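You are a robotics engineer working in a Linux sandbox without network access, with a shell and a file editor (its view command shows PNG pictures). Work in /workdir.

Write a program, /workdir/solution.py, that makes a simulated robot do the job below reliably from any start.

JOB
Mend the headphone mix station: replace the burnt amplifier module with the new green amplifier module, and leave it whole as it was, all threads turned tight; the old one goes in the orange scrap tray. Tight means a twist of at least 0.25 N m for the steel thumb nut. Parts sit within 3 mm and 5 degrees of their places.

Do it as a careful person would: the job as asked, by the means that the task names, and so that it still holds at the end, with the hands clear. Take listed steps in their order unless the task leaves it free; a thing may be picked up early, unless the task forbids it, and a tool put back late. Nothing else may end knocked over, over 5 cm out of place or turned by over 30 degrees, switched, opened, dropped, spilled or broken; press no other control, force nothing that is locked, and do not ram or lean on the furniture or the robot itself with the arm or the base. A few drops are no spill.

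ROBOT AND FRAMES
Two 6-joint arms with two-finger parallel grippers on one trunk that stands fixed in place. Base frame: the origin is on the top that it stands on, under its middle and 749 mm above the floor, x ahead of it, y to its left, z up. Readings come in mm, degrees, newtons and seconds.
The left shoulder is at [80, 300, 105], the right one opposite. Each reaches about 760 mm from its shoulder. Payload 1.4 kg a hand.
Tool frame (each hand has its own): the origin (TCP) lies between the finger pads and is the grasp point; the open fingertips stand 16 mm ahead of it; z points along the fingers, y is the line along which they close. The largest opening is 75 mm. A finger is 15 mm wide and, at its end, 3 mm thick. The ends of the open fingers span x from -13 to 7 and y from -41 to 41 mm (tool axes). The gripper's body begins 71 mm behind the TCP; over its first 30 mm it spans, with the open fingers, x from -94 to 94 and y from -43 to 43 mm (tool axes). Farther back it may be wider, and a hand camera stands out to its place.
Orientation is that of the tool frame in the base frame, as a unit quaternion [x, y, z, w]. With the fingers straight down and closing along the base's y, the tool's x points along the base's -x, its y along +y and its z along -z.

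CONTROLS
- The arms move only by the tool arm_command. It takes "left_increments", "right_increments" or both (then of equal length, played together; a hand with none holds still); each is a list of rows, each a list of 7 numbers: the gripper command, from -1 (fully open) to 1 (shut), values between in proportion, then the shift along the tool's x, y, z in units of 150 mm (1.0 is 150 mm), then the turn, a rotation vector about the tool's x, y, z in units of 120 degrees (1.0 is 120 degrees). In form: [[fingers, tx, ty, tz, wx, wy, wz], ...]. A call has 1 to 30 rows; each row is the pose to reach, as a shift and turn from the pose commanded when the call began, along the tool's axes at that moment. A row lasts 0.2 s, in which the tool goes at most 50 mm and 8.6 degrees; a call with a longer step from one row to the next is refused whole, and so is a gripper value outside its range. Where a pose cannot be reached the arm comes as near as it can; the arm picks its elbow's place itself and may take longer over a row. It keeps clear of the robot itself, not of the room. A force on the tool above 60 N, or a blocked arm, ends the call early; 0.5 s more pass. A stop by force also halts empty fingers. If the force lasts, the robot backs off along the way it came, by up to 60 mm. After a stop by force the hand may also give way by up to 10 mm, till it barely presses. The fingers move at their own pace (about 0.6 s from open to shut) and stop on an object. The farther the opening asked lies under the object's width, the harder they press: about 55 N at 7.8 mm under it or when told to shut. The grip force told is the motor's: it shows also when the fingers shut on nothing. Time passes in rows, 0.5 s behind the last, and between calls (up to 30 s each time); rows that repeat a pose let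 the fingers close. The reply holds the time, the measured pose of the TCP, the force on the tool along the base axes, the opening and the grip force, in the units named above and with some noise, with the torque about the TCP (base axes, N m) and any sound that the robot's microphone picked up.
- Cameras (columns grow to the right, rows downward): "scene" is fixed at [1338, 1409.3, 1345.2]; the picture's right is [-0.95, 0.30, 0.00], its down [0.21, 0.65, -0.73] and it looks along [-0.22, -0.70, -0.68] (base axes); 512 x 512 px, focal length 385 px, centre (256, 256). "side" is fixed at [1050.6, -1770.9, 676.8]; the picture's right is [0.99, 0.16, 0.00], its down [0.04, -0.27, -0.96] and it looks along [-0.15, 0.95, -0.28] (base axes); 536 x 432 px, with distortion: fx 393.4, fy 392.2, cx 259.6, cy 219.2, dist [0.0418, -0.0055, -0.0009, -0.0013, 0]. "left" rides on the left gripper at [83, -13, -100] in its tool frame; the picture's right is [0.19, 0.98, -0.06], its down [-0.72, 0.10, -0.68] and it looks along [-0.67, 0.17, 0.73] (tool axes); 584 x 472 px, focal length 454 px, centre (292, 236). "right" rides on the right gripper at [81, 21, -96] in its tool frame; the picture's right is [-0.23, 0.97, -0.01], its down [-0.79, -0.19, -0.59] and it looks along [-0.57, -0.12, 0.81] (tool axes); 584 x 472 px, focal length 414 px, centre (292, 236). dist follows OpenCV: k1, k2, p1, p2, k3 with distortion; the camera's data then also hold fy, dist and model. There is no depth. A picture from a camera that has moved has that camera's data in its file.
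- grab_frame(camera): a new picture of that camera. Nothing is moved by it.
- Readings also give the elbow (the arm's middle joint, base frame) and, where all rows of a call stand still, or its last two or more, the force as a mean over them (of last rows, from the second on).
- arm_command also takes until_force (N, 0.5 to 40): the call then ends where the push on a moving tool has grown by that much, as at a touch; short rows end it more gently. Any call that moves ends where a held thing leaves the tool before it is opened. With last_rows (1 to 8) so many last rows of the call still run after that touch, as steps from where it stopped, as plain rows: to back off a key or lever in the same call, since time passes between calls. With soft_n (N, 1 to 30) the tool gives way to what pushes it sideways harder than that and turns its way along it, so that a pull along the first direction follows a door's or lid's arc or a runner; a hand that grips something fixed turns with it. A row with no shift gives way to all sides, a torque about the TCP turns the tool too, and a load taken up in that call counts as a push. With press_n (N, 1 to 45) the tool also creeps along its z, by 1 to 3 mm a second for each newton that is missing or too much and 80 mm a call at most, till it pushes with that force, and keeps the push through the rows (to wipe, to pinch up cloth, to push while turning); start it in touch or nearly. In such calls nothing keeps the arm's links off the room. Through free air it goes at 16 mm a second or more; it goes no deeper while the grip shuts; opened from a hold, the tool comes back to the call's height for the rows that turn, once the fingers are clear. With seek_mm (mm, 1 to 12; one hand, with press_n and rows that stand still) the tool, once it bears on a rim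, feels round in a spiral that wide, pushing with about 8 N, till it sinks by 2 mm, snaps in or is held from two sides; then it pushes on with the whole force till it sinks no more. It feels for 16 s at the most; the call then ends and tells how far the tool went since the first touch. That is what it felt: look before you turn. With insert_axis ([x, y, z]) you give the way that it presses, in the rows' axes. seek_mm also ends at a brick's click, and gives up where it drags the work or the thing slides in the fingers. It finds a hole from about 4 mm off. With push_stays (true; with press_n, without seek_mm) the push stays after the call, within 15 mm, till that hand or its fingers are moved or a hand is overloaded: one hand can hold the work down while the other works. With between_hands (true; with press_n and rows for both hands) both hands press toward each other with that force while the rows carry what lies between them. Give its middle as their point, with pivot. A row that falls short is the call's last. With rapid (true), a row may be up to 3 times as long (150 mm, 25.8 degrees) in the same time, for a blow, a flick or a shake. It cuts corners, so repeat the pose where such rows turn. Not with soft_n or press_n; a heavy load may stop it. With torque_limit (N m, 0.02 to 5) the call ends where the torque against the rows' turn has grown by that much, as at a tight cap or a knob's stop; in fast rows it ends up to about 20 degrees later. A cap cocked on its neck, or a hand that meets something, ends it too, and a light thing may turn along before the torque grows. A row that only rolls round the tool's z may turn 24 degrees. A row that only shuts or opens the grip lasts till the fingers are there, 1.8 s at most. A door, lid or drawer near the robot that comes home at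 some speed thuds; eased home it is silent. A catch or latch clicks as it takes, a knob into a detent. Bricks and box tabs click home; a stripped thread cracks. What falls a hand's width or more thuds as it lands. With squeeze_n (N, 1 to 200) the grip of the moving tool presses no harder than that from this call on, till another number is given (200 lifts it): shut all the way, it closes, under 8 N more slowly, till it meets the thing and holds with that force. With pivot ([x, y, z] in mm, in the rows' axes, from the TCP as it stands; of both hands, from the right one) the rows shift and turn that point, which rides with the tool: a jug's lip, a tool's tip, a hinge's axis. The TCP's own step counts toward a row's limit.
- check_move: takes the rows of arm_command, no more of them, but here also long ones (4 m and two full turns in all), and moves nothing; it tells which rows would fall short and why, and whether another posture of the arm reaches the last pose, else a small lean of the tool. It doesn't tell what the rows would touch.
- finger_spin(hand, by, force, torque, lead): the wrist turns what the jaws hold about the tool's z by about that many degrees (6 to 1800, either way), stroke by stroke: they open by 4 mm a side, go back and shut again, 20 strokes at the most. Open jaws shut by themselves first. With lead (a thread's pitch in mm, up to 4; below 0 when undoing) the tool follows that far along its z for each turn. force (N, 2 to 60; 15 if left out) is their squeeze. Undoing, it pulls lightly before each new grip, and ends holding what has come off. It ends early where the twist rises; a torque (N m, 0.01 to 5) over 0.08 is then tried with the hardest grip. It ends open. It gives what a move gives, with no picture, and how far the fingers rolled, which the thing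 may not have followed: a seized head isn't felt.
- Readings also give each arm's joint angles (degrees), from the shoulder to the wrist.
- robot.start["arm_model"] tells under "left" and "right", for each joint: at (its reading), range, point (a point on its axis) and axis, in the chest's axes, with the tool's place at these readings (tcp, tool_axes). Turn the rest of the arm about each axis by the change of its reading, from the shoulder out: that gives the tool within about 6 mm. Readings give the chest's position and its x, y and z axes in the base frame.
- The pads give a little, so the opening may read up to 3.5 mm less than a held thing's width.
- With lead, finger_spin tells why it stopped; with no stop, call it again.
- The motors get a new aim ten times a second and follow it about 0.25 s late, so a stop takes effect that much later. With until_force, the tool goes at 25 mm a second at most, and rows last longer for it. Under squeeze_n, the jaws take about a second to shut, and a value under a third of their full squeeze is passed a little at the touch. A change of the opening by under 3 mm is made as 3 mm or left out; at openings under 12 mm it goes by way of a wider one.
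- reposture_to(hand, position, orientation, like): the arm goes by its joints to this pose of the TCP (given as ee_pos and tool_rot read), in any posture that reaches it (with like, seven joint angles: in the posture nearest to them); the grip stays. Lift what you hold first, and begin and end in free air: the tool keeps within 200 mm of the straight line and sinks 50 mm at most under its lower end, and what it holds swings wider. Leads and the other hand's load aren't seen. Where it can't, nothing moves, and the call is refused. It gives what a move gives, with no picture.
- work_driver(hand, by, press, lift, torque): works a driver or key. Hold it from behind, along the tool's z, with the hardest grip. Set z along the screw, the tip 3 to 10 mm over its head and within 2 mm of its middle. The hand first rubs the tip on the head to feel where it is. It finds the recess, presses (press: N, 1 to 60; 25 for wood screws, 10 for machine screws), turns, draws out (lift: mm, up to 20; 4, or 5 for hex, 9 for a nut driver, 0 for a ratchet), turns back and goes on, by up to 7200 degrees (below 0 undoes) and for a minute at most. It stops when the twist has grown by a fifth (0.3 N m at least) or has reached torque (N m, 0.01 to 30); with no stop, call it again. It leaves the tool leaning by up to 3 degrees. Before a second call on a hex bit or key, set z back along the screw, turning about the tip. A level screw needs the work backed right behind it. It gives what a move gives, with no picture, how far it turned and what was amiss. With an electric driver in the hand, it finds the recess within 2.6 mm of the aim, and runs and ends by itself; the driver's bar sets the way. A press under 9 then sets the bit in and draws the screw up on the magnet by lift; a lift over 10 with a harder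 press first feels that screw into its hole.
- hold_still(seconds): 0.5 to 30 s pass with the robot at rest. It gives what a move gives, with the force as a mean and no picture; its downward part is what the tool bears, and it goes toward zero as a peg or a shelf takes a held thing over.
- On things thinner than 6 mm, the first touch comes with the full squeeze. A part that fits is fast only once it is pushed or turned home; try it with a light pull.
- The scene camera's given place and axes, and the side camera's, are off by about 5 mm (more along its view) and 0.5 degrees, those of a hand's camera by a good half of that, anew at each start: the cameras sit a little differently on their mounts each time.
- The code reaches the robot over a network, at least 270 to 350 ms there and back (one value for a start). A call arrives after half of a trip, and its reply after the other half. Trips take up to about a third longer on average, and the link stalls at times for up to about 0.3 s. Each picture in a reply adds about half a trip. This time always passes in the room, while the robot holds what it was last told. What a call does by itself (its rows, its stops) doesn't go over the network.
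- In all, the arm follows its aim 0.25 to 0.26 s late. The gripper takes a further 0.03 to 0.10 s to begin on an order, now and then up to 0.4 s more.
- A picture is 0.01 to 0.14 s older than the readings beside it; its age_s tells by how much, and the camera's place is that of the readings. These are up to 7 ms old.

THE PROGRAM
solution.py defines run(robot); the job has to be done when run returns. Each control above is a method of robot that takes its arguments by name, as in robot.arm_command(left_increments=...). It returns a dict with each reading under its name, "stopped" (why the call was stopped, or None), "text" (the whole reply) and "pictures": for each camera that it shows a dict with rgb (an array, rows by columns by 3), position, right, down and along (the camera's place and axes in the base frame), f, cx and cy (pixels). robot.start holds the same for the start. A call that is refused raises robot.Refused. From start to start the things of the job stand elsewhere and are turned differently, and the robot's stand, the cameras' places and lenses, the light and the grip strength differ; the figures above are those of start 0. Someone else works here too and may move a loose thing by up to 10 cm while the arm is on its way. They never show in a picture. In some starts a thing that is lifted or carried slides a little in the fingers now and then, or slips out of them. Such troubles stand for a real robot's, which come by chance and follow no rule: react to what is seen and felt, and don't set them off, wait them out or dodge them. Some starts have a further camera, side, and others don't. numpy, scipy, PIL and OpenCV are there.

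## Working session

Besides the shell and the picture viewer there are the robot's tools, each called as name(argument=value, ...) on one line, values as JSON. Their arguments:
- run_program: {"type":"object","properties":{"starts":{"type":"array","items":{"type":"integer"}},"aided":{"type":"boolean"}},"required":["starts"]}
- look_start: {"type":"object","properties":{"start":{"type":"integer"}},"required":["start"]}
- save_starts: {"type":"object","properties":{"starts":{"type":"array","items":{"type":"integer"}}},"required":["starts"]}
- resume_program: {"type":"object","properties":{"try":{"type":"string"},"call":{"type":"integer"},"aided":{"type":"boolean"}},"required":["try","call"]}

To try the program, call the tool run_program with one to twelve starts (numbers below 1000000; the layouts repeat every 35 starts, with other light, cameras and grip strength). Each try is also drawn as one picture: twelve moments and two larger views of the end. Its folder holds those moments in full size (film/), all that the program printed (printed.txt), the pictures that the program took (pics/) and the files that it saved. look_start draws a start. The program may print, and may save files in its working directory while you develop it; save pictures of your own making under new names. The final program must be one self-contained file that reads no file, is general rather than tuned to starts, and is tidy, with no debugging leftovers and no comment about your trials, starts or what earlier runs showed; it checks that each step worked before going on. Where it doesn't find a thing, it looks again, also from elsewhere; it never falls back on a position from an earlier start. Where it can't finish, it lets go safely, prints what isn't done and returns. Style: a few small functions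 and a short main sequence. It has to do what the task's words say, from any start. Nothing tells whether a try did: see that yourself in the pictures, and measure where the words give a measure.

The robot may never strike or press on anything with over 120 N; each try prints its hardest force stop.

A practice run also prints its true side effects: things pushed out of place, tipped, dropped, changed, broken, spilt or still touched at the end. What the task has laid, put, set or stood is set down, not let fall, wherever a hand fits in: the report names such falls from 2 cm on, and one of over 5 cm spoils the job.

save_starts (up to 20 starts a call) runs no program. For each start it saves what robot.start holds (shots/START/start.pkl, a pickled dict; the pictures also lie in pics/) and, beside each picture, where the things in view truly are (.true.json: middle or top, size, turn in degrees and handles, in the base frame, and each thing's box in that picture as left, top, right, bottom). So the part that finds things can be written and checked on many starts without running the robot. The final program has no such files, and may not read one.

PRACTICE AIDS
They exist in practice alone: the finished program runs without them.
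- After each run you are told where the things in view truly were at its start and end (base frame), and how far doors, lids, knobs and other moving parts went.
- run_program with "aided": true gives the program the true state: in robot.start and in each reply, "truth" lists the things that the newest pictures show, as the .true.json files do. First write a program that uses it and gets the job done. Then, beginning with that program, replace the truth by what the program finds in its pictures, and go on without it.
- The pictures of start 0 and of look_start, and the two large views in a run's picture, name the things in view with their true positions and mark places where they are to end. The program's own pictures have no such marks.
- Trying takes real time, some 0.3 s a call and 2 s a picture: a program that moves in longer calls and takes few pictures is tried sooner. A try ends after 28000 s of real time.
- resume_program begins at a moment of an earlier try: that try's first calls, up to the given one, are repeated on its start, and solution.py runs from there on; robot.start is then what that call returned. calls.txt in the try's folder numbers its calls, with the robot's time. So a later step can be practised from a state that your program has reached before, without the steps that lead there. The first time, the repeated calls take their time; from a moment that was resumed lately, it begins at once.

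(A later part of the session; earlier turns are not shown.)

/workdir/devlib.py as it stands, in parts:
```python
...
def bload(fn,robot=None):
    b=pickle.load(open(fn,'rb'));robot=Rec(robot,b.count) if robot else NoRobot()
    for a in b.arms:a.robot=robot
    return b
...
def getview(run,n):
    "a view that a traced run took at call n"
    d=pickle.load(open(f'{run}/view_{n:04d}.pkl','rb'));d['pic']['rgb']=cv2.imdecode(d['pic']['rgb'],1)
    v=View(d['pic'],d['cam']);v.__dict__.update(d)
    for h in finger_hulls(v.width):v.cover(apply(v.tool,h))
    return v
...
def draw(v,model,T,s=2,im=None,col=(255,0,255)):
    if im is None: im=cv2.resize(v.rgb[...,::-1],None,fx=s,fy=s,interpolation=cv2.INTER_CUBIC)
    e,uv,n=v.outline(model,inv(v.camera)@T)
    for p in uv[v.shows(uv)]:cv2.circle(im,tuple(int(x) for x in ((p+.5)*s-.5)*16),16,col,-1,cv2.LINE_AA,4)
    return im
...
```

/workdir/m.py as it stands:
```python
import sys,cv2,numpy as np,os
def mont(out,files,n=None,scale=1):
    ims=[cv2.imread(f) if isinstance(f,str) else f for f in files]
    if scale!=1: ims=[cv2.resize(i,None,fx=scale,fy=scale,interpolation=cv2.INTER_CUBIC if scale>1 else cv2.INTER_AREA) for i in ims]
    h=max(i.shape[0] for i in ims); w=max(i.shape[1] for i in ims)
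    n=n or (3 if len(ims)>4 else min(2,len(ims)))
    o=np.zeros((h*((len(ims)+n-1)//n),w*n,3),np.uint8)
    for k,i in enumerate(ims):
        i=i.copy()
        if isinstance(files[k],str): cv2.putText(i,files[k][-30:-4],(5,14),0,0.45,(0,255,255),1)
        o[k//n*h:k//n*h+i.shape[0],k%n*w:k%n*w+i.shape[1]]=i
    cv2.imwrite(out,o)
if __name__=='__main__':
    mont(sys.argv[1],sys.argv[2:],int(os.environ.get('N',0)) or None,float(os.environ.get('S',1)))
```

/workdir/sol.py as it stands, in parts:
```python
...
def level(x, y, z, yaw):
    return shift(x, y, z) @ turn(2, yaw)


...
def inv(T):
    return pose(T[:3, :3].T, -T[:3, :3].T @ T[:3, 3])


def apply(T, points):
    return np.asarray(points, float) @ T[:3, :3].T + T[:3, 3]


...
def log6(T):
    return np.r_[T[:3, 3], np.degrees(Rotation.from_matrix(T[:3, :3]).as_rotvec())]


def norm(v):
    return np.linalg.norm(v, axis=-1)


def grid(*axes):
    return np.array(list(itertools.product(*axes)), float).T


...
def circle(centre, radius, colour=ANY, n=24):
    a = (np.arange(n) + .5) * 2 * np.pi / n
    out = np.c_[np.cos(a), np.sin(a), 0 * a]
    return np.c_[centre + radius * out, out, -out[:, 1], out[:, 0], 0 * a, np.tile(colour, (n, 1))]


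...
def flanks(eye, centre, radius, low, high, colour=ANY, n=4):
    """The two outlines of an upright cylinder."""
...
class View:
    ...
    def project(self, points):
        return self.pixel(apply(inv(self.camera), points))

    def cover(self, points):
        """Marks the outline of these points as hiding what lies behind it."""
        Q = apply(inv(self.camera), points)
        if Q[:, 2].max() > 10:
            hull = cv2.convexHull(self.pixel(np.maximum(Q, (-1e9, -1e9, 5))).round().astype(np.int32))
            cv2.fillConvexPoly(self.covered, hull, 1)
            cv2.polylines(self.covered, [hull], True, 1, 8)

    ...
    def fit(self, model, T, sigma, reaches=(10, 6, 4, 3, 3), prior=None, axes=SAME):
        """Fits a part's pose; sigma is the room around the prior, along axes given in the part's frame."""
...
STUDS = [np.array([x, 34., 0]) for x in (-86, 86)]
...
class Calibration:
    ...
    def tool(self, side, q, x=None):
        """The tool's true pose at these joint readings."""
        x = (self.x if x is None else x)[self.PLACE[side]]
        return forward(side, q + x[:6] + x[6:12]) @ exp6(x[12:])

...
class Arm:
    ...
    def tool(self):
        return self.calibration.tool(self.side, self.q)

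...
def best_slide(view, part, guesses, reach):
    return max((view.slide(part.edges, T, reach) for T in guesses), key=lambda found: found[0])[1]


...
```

View /workdir/v/m1.png

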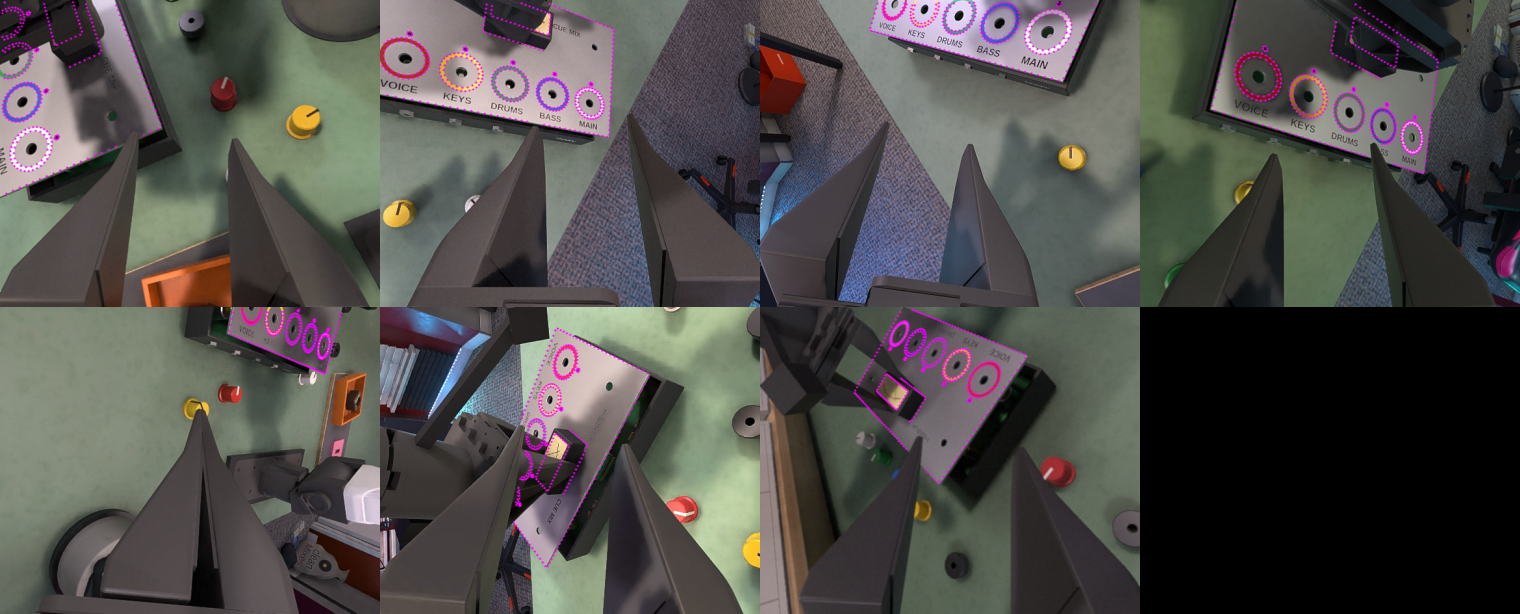

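```bash
cd /workdir && cat > x.py <<'E'
from devlib import *
import glob
from m import mont
b=bload('runs/047_start9/ck01.pkl');ims=[]
def setup(v):
    for p in b.parts:p.seated,p.T=v.parts[p.name]
    if v.held:v.cover(apply(v.tool@inv(v.grasp),[p for p in b.parts if p.name==v.held][0].corners))
for run,n in(('047_start84',832),('047_start84',870),('047_start71',421),('047_start71',439),('047_start71',453),('047_start61',1022),('047_start9',766),('047_start71',830)):
    while not os.path.exists(f'runs/{run}/view_{n:04d}.pkl'):n+=1
    v=getview('runs/'+run,n);setup(v);top=b.plate;best=None
    for reach,depths,rolls in((21,[0],[0]),(120,(-15,0,15),(-5,0,5))):
        T=best_slide(v,top,v.camera@level(0,0,*grid(depths,rolls))@inv(v.camera)@v.S,reach)
        m=v.fit(top.edges,T,[10,10,10,5,5,5],(12,8,6,4,3,3));print(run,n,reach,'%.2f/%d'%(m.share,m.count),log6(inv(v.S)@m.T),np.sqrt(np.diag(np.linalg.inv(m.information))));best=best or m
    at=min(STUDS,key=lambda s:norm(apply(v.S,s)-v.tool[:3,3]))
    def model(eye):return np.vstack([circle(at,3.5,n=12),circle(at+(0,0,6.9),2.1,n=10),flanks(eye,at,2.1,0,6)])
    im=draw(v,model,best.T,6);u=(v.project(apply(best.T,at))*6).astype(int);im=cv2.copyMakeBorder(im,300,300,300,300,0);ims.append(im[u[1]+120:u[1]+520,u[0]+120:u[0]+480])
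mont('v/m1.png',ims,4,1)
E
python x.py
```

```text
047_start84 832 21 0.79/44 [-2.46 -3.37  0.1  -0.66  0.32 -0.27] [0.25 0.42 0.7  0.24 0.5  0.34]
047_start84 832 120 0.79/44 [-2.46 -3.37  0.1  -0.66  0.32 -0.27] [0.25 0.42 0.7  0.24 0.5  0.34]
047_start84 870 21 0.78/43 [-2.73 -3.71  0.21 -0.71  0.11 -0.3 ] [0.28 0.51 0.89 0.27 0.6  0.38]
047_start84 870 120 0.78/43 [-2.73 -3.71  0.21 -0.71  0.11 -0.3 ] [0.28 0.51 0.89 0.27 0.6  0.38]
047_start71 421 21 0.97/39 [ 0.79 -1.5  -2.48  0.25 -0.76  0.12] [0.49 0.76 0.75 0.81 0.69 0.41]
047_start71 421 120 0.97/39 [ 0.79 -1.5  -2.48  0.25 -0.76  0.12] [0.49 0.76 0.75 0.81 0.69 0.41]
047_start71 439 21 1.00/60 [ 1.   -1.01 -1.63  0.14 -0.38  0.12] [0.29 0.43 0.56 0.49 0.41 0.26]
047_start71 439 120 1.00/60 [ 1.   -1.01 -1.63  0.14 -0.38  0.12] [0.29 0.43 0.56 0.49 0.41 0.26]
047_start71 453 21 0.96/77 [ 0.7  -0.94 -0.76 -0.4  -0.37  0.2 ] [0.15 0.33 0.57 0.18 0.34 0.24]
047_start71 453 120 0.96/77 [ 0.7  -0.94 -0.76 -0.4  -0.37  0.2 ] [0.15 0.33 0.57 0.18 0.34 0.24]
047_start61 1023 21 0.89/286 [-1.6   0.26  1.92  0.17 -0.02 -0.66] [0.08 0.09 0.11 0.09 0.07 0.05]
047_start61 1023 120 0.89/286 [-1.6   0.26  1.92  0.17 -0.02 -0.66] [0.08 0.09 0.11 0.09 0.07 0.05]
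047_start9 766 21 0.97/142 [-0.69  2.04  1.43  0.4   0.28 -0.14] [0.07 0.14 0.29 0.16 0.15 0.08]
047_start9 766 120 0.97/142 [-0.69  2.04  1.43  0.4   0.28 -0.14] [0.07 0.14 0.29 0.16 0.15 0.08]
047_start71 832 21 0.97/167 [-1.85  2.35  0.81  0.39  0.66  0.08] [0.06 0.16 0.24 0.15 0.14 0.09]
047_start71 832 120 0.97/167 [-1.85  2.35  0.81  0.39  0.66  0.08] [0.06 0.16 0.24 0.15 0.14 0.09]
```

View /workdir/v/m1.png

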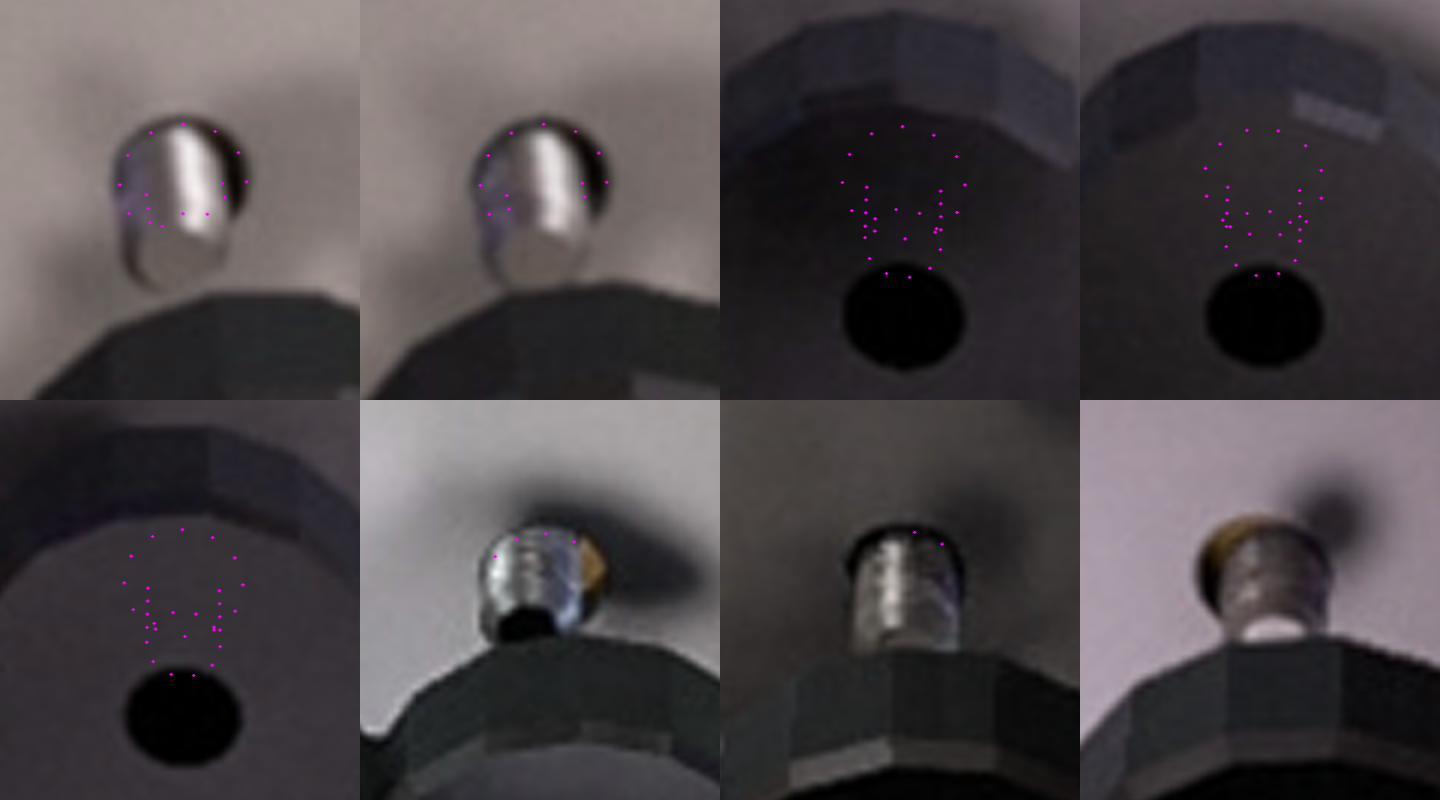

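```bash
cd /workdir && ls && wc -l src/*.py && cat src/a_geometry.py src/e_arm.py
```

```text
__pycache__
build.py
cal.py
cal2.py
cal3.py
desync.py
dev.py
dev_solution.py
devlib.py
devrun.py
ed.py
err.py
exp_nut.py
exp_on.py
fake.py
fing.py
fitcase.py
fitmod.py
fitsmall.py
fp.py
gd.py
geo.py
guard.py
guardfit.py
jl.py
lab.py
lag.py
lm.py
lv.py
m.py
mont.py
old
own.py
pics
pl.py
plan_test.py
runs
seg.py
shots
sm.py
sol.py
solution.py
src
stairs.pkl
start0
stiff.py
t1.py
t10.py
t2.py
t3.py
t4.py
t5.py
t6.py
t7.py
t8.py
t9.py
tab.py
tab2.py
tracer.py
v
vis.py
x.py
  137 src/a_geometry.py
  258 src/b_vision.py
  197 src/c_parts.py
   63 src/d_calibration.py
  285 src/e_arm.py
  160 src/f_bench.py
  247 src/g_seeing.py
  144 src/h_planning.py
  391 src/i_handling.py
   74 src/j_job.py
 1956 total
"""Replaces the amplifier module of the headphone mix station.

The hand cameras match edge models of the parts; the same sightings calibrate
both arms.  Units are mm, degrees and newtons, and poses are 4 x 4 matrices.
"""
import contextlib
import functools
import itertools

import cv2
import numpy as np
from scipy.spatial.transform import Rotation

# ------------------------------------------------------------------ poses


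def pose(rotation=np.eye(3), position=(0, 0, 0)):
    T = np.eye(4)
    T[:3, :3], T[:3, 3] = rotation, position
    return T


def shift(x=0.0, y=0.0, z=0.0):
    """Translation; takes arrays as well."""
    T = np.zeros(np.broadcast(x, y, z).shape + (4, 4)) + np.eye(4)
    T[..., 0, 3], T[..., 1, 3], T[..., 2, 3] = x, y, z
    return T


def turn(axis, degrees):
    """Rotation about x, y or z (0, 1, 2); takes an array of angles as well."""
    a = np.radians(degrees)
    i, j = (axis + 1) % 3, (axis + 2) % 3
    T = np.zeros(np.shape(a) + (4, 4)) + np.eye(4)
    T[..., i, i] = T[..., j, j] = np.cos(a)
    T[..., j, i], T[..., i, j] = np.sin(a), -np.sin(a)
    return T


def level(x, y, z, yaw):
    return shift(x, y, z) @ turn(2, yaw)


def yaw_of(T):
    return np.degrees(np.arctan2(T[1, 0] - T[0, 1], T[0, 0] + T[1, 1]))


def tilt_of(T):
    return np.degrees(np.arccos(np.clip(T[..., 2, 2], -1, 1)))


def wrap(degrees, period=360):
    return (degrees + period / 2) % period - period / 2


def inv(T):
    return pose(T[:3, :3].T, -T[:3, :3].T @ T[:3, 3])


def apply(T, points):
    return np.asarray(points, float) @ T[:3, :3].T + T[:3, 3]


def exp6(x):
    """Pose from a shift and a rotation vector."""
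    return pose(cv2.Rodrigues(np.radians(np.asarray(x[3:], float)))[0], x[:3])


def log6(T):
    return np.r_[T[:3, 3], np.degrees(Rotation.from_matrix(T[:3, :3]).as_rotvec())]


def norm(v):
    return np.linalg.norm(v, axis=-1)


def grid(*axes):
    return np.array(list(itertools.product(*axes)), float).T


SAME, DOWN = np.eye(4), turn(1, 180)

# ------------------------------------------------------------------ the arms' geometry

SHOULDER = {"left": np.array([60., 300, 105]), "right": np.array([60., -300, 105])}
LINKS = [(0, 0, 0), (20, 0, 0), (0, 0, 264), (-60, 0, 245), (0, 0, 74), (0, 0, 0)]
AXES = [2, 1, 1, 1, 0, 2]
WRIST_TO_TOOL = shift(44, 0, 166.27)
LOWER = np.array([-148, -88, 2, -88, -88, -118.])
UPPER = np.array([148, 118, 175, 88, 88, 118.])
STIFFNESS = np.array([80, 80, 80, 10, 10, 10.])  # N m per radian
TIP, PAD = 15.8, (0, 0, 11)  # the fingertips and the middle of a grip, ahead of the TCP


def frames(side, q):
    """The six link frames and the tool's frame, for one posture or many."""
    T, out = shift(*SHOULDER[side]), []
    for k, (link, axis) in enumerate(zip(LINKS, AXES)):
        T = T @ shift(*link) @ turn(axis, q[..., k])
        out.append(T)
    return out + [T @ WRIST_TO_TOOL]


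def forward(side, q):
    return frames(side, q)[-1]


def inverse(side, T):
    """Joint angles for one tool pose or many; NaN where it is out of reach."""
    x, y, z = np.moveaxis((T @ inv(WRIST_TO_TOOL))[..., :3, 3] - SHOULDER[side], -1, 0)
    swing = np.degrees(np.arctan2(y, x))
    R = turn(2, -swing) @ T
    pitch = np.arctan2(R[..., 0, 2], R[..., 2, 2]) % (2 * np.pi)
    r, z = np.hypot(x, y) - 20 - 74 * np.sin(pitch), z - 74 * np.cos(pitch)
    upper, fore = 264, np.hypot(60, 245)
    with np.errstate(invalid="ignore"):
        bend = np.arccos((r * r + z * z - upper ** 2 - fore ** 2) / (2 * upper * fore))
    lift = np.arctan2(r, z) - np.arctan2(fore * np.sin(bend), upper + fore * np.cos(bend))
    elbow = bend + np.arctan2(60, 245)
    return np.degrees(np.stack([np.radians(swing), lift, elbow, pitch - lift - elbow,
                                -np.arcsin(R[..., 1, 2].clip(-1, 1)), np.arctan2(R[..., 1, 0], R[..., 1, 1])], -1))


def slack(q):
    """Degrees left to the nearest joint limit or to a stretched elbow."""
    room = np.minimum(q - LOWER, UPPER - q)
    room[..., 2] -= 28
    return np.nan_to_num(room.min(-1), nan=-99)


def jacobian(side, q, point=(0, 0, 0)):
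    """Metres that a point of the tool moves per radian of each joint, for one posture or many."""
    *links, tool = frames(side, q)
    at = (tool @ np.r_[point, 1])[..., :3]
    return np.stack([np.cross(T[..., :3, axis], at - T[..., :3, 3]) for T, axis in zip(links, AXES)], -2) / 1000


# ------------------------------------------------------------------ the arms


class Trouble(Exception):
    """A step did not work."""


class OutOfReach(Trouble):
    """The robot would not take a pose."""


def above(T, height):
    """A pose of the tool, moved upward within the plane of the fingers."""
    up = (0, 0, 1) - T[:3, 1] * T[2, 1]
    return shift(*height * up / norm(up)) @ T


class Arm:
    """One arm, driven by its joints so that their friction and softness can be allowed for."""

    def __init__(self, robot, side, calibration):
        self.robot, self.side, self.calibration = robot, side, calibration
        self.other = self.q = self.table_hue = None
        self.part = self.grasp = None  # what it holds, and the tool's pose in that part's frame
        self.note(robot.start)
        self.command, self.opening, self.stuck = self.q, 75.0, False
        self.given_mount = inv(forward(side, self.q)) @ camera_pose(robot.start["pictures"][side])
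        self.mount = self.given_mount
        # Each joint trails its command by an offset plus a friction band in the direction of travel.
        self.lag = np.c_[np.zeros(6), [.2, .65, .45, .55, .45, .3]]
        self.lag_spread = np.tile(np.diag([.5, .2]) ** 2, (6, 1, 1))

    def note(self, reply):
        """Takes in the readings; the tool's position refines the rounded joint angles."""
        mirror = -np.sign(SHOULDER[self.side][1])
        q = (np.delete(reply[self.side + "_joint angles"], 2) - (0, 0, 0, 0, 90, 0)) * (mirror, 1, 1, 1, mirror, mirror)
        off = reply[self.side + "_ee_pos"] - forward(self.side, q)[:3, 3]
        self.note_posture(q + np.degrees(off @ np.linalg.pinv(1000 * jacobian(self.side, q))))
        self.width, self.force = reply[self.side + "_width"], np.array(reply[self.side + "_contact_force"])

    def note_posture(self, q):
        if self.q is not None and np.abs(q - self.q).max() > .1:
            self.calibration.moved(self.side, q - self.q)
        self.q = q

    @property
    def tool(self):
        return self.calibration.tool(self.side, self.q)

    @property
    def holds(self):
        return self.part is not None and self.width > self.part.width - 7 > self.opening - 3

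    def joints(self, T):
        return self.calibration.joints(self.side, T)

    def call(self, rows, command, opening, checked=False, **options):
        """Sends rows that end at this posture and opening; checked ones only if the robot would reach them all."""
        rows = {self.side + "_increments": rows}
        try:
            if checked and "fall short" in self.robot.check_move(**rows)["text"]:
                raise OutOfReach(f"the {self.side} arm would not reach")
            reply = self.robot.arm_command(**rows, **options)
        except self.robot.Refused as refusal:
            raise Trouble(f"a move of the {self.side} arm was refused: {refusal}") from refusal
        self.command, self.opening, short = command, opening, "out of reach" in reply["text"]
        for arm in (self, self.other):
            arm.note(reply)
            if reply["stopped"] or short and arm is self:  # the robot has set the command to the reading
                arm.command = arm.q
                arm.lag_spread[:, 0, 0] += .3 ** 2
        if short and not reply["stopped"]:
            raise OutOfReach(f"the {self.side} arm cannot reach")
        return reply

    def send(self, postures, openings=None, **options):
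        """Commands these postures in turn, with more rows wherever a step is too long for one."""
        path, widths = [self.command], [self.opening]
        longest = np.array([45, 8.2]) * (3 if "rapid" in options else 1)
        for q, opening in zip(postures, itertools.repeat(self.opening) if openings is None else openings):
            step = log6(inv(forward(self.side, path[-1])) @ forward(self.side, q))
            rows = int((norm(step.reshape(2, 3)) / longest).max()) + 1
            path += list(np.linspace(path[-1], q, rows + 1)[1:])
            widths += [opening] * rows
        poses, reply = forward(self.side, np.array(path)), None
        for part in np.array_split(np.arange(1, len(path)), (len(path) + 28) // 30):
            steps = np.array([log6(inv(poses[part[0] - 1]) @ poses[k]) for k in part])
            for before, step in itertools.pairwise(steps):
                if norm(step[3:] - before[3:]) > 180:
                    step[3:] *= 1 - 360 / norm(step[3:])
            rows = np.c_[1 - np.array(widths)[part] / 37.5, steps[:, :3] / 150, steps[:, 3:] / 120].tolist()
            if (reply := self.call(rows, path[part[-1]], widths[part[-1]], **options))["stopped"]:
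                break
        return reply

    def bend(self, newtons, q, point=None, recoil_upright=False):
        """How far the joints give while a point of the tool, or the held part, pushes down (or pulls up).

        With recoil_upright the force leans a little, so that a sudden release sends the tool straight up.
        """
        J = jacobian(self.side, q, inv(self.grasp)[:3, 3] if point is None else point)
        force = (np.linalg.inv(np.swapaxes(J, -1, -2) / STIFFNESS @ J) if recoil_upright else np.eye(3))[..., 2:]
        return np.degrees(-newtons * (J @ force)[..., 0] / force[..., 2, :] / STIFFNESS)

    def sag(self, q):
        """How far the command has to lie off a posture in which the arm rests with what it holds."""
        return self.lag[:, 0] + (self.bend(-self.part.weight, q) if self.part else 0)

    def aims(self, path, lead=0):
        """The commands under which the joints follow a path, from its second posture on."""
        way = np.sign(np.diff(path, axis=0)) * (np.ptp(path, axis=0) > .04)
        return path[1:] + self.sag(path[1:]) + np.maximum(.9 * self.lag[:, 1], lead * way) * way

    def follow(self, waypoints, pace=35, free=True, lead=0):
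        """Moves through joint waypoints at about pace mm a row, slowing at sharp corners and at the end."""
        points = np.array([self.q, *waypoints])
        steps = np.array([log6(inv(a) @ b) * (1, 1, 1, 5, 5, 5) for a, b in itertools.pairwise(forward(self.side, points))])
        distance = np.cumsum(np.r_[0, np.maximum(norm(steps.reshape(-1, 2, 3)).max(1), 1e-6)])
        legs = np.diff(points, axis=0) / (norm(np.diff(points, axis=0))[:, None] + 1e-9)
        stops = np.r_[0, distance[1:-1][(legs[1:] * legs[:-1]).sum(1) < .85], distance[-1]]
        marks = [0]
        for a, b in itertools.pairwise(stops):
            t = np.linspace(0, 1, int(1.3 * (b - a) / pace) + 3)[1:]
            marks += list(a + (t + t * t * (3 - 2 * t)) / 2 * (b - a))
        path = np.array([np.interp(marks, distance, c) for c in points.T]).T
        reply = self.send(self.aims(path, lead), checked=distance[-1] > 20)
        if reply["stopped"]:
            raise Trouble(f"the {self.side} arm was stopped: {reply['stopped']}")
        self.stuck = np.abs(self.q - points[0]) < .13
        if free:
            self.learn_lag(np.diff(points, axis=0), self.q - points[0])

    def learn_lag(self, legs, moved):
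        """Learns from how far each joint has stopped behind its command."""
        if np.abs(self.command - self.q - self.sag(self.q)).max() > 4:
            raise Trouble(f"the {self.side} arm is held up")
        self.lag_spread[:, 0, 0] += 2e-4 * np.abs(legs).sum(0).max() + 1e-3
        self.lag_spread[:, 1, 1] += 2e-4
        way = np.sign(np.where(self.stuck | (len(legs) > 1), legs[-1] * (np.abs(legs[-1]) > .04), moved))
        for k in np.flatnonzero(way):
            h, P = np.array([1, way[k]]), self.lag_spread[k]
            surprise = (self.command - self.q - self.sag(self.q))[k] - way[k] * self.lag[k, 1]
            if not self.stuck[k] or surprise * way[k] > 0:
                gain = P @ h / (h @ P @ h + .14 ** 2)
                self.lag[k] += gain * surprise
                self.lag_spread[k] = P - np.outer(gain, h @ P)
        self.lag = self.lag.clip((-1.8, .05), (1.8, 2))

    def straight(self, T, pace=12, free=True):
        """Moves the tool along a straight line."""
        start = self.tool
        step = log6(inv(start) @ T)
        shares = np.linspace(0, 1, int(max(norm(step[:3]) / 25, norm(step[3:]) / 8)) + 2)[1:]
        waypoints = self.joints(np.array([start @ exp6(share * step) for share in shares]))
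        if slack(waypoints).min() < -12 or np.any((waypoints < LOWER - 1.5) | (waypoints > UPPER + 1.5)):
            raise OutOfReach(f"the {self.side} arm cannot reach")
        self.follow(waypoints, pace, free)

    def miss(self, T):
        """How far the tool is from a pose; height and angles count less than level distance."""
        off = (self.tool - T)[:3, 3]
        return max(norm(off[:2]), .5 * abs(off[2]), .7 * norm(log6(inv(self.tool) @ T)[3:]))

    def nudge(self, off, tolerance):
        """Turns the joints that are off by more than matters, if any; one that has stuck is led further than before."""
        if not np.isfinite(off).all():
            raise OutOfReach(f"the {self.side} arm cannot reach")
        off = off * (np.abs(off) * np.maximum(np.radians(1000 * norm(jacobian(self.side, self.q))), 1) > tolerance)
        if off.any():
            self.follow([self.q + off], lead=self.stuck * (self.command - self.q - self.sag(self.q)))
        return off.any()

    def settle(self, T, tolerance):
        for _ in range(5):
            if self.miss(T) > tolerance:
                self.nudge(self.joints(T) - self.q, .35 * tolerance)

    def dip(self, depth):
        """The turn of the shoulder alone that lowers the tool this far."""
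        return np.eye(6)[1] * np.degrees(-depth / 1000 / jacobian(self.side, self.q)[1, 2])

    def trim(self, T, tolerance):
        """Corrects the wrist, if need be, so that a dip brings the held part to a pose."""
        held = self.tool @ inv(self.grasp)
        J = jacobian(self.side, self.q, inv(self.grasp)[:3, 3])[[1, 3, 4]]
        _, pitch, swing = np.degrees(np.linalg.solve(1000 * J.T, (T - held)[:3, 3]))
        return self.nudge(np.array([0, 0, 0, pitch, swing, yaw_of(inv(self.tool) @ T @ self.grasp)]), tolerance)

    def grip(self, *openings):
        """Moves the fingers to these openings in turn."""
        self.call([[1 - opening / 37.5] + [0] * 6 for opening in openings], self.command, openings[-1])

    def relax(self):
        """Takes the force out of the arm, where it is."""
        self.send([self.q + self.lag[:, 0]])

    def rise(self, height, free=True):
        """Lifts the tool by this much, or by as much as is in reach."""
        for share in (1, .7, .4):
            with contextlib.suppress(OutOfReach):
                return self.straight(shift(z=share * height) @ self.tool, free=free)

    def push(self, newtons, q, *load, **options):
        """Eases into the push that bend describes, with the arm at the posture q."""
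        bend = self.bend(newtons, q, *load, **options)
        goal = q + self.lag[:, 0] + bend + np.clip(bend, -self.lag[:, 1], self.lag[:, 1])
        rows = int(np.abs((goal - self.command) * STIFFNESS).max() / 130) + 1
        return self.send(np.linspace(self.command, goal, rows + 1)[1:])

    def view(self, picture):
        view = View(picture, self.tool @ self.mount)
        for hull in finger_hulls(self.width):
            view.cover(apply(self.tool, hull))
        return view

    def look(self):
        picture = self.robot.grab_frame(camera=self.side)["pictures"][self.side]
        read = camera_pose(picture) @ inv(self.given_mount)
        if norm((read - forward(self.side, self.q))[:3, 3]) > 1:
            self.note_posture(inverse(self.side, read))
        return self.view(picture)

    def find_camera(self, views):
        """Finds the camera's true place on the hand from the outlines of the fingers."""
        model, matches = finger_edges(self.width), []
        for view in [View(view.picture, self.given_mount) for view in views]:
            matches.append(view.fit(model, view.slide(model, SAME, 24)[1], [3, 3, 3, .05, .05, .05], (10, 8, 5, 3, 3), SAME))
        best = sorted(matches, key=lambda match: match.share)[-3:]
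        self.mount = shift(*-np.median([match.T[:3, 3] for match in best], 0)) @ self.given_mount


# Spheres (x, y, z, radius) that fill a finger, the hand and the links down to the shoulder.
FINGER = np.array([(x, y, z, r) for z, y, r, xs in (
    (12.5, 1, 3.3, (-4, 3.5)), (4, 2, 3.5, (-10, -3, 3.5)), (-5, 3, 4, (-16, -6, 3)), (-15, 4, 5, (-23, -10, 2)),
    (-28, 7, 8, (-31, -16, 0)), (-46, 11, 12, (-48, -27, -5)), (-60, 13, 14, (-76, -50, -28, -6))) for x in xs])
HAND = np.array([(x, y, -84, 17) for x in (-78, -45, -10) for y in (-28, 0, 28)]
                + [(-44, 0, z, 31) for z in (-112, -140, -166)] + [(x, 0, -105, 17) for x in (-5, 22, 48)])
LINK_SPHERES = {3: np.array([(-67, 0, 84, 35), (-67, 0, 54, 35), (0, 0, 26, 45)]),
                2: np.array([(-53, 0, 245, 50), (-56, 0, 180, 38), (-56, 0, 125, 40), (-35, 0, 65, 58), (0, 0, 5, 60)]),
                1: np.array([(0, 0, 205, 46), (0, 0, 150, 46), (0, 0, 90, 46), (0, 0, 35, 48), (0, 0, -20, 56)])}


def spheres(arm, q, width=None, true=True):
    """Centres and radii of the spheres that fill the arm, for one posture or many.

    With a width the hand is empty and that far open; else it is as now, with what it holds.
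    They lie where the arm truly is, or else where the robot's own collision guard takes it to be.
    """
    laden, width = width is None, arm.width if width is None else width
    F = frames(arm.side, q + true * arm.calibration.x[Calibration.PLACE[arm.side][:6]])
    groups = [(F[6], (FINGER + (0, width / 2, 0, 0)) * (1, s, 1, 1)) for s in (-1, 1)]
    groups += [(F[6], np.vstack([HAND, [*(arm.mount[:3, 3] + (-3, 0, -8)), 26]]))]
    for low, high in arm.part.solids[:1] if arm.part and laden else ():
        points = grid(*[np.linspace(a, b, int((b - a) / 32) + 2) for a, b in zip(low, high)]).T
        groups.append((F[6], np.c_[apply(inv(arm.grasp), points), np.full(len(points), 2)]))
    groups += [(F[k], balls) for k, balls in LINK_SPHERES.items()]
    centres = [balls[:, :3] @ np.swapaxes(T[..., :3, :3], -1, -2) + T[..., None, :3, 3] for T, balls in groups]
    return np.concatenate(centres, -2), np.concatenate([balls[:, 3] for _, balls in groups])


def sparse(centres, radii):
    """Enough of an arm's spheres to keep it off the other arm."""
    some = np.r_[0:2 * len(FINGER):3, 2 * len(FINGER):len(radii)]
    return centres[..., some, :], radii[some]


def gap_to_boxes(centres, radii, boxes):
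    """Least distance from the spheres to boxes (pose of the middle, half sizes)."""
    gap = np.full(centres.shape[:-2], 999.)
    for T, half in boxes:
        outside = np.abs(apply(inv(T), centres)) - half
        gap = np.minimum(gap, (norm(np.maximum(outside, 0)) + np.minimum(outside.max(-1), 0) - radii).min(-1))
    return gap


def gap_to_spheres(centres, radii, others, other_radii):
    square = (centres ** 2).sum(-1)[..., None] + (others ** 2).sum(-1)[..., None, :] - 2 * centres @ np.swapaxes(others, -1, -2)
    return (np.sqrt(np.maximum(square, 0)) - radii[:, None] - other_radii).min((-1, -2))


def gap_to_itself(centres, radii):
    """Least distance of the hand from its own upper arm."""
    return gap_to_spheres(centres[..., :-13, :], radii[:-13], centres[..., -5:, :], radii[-5:])
```

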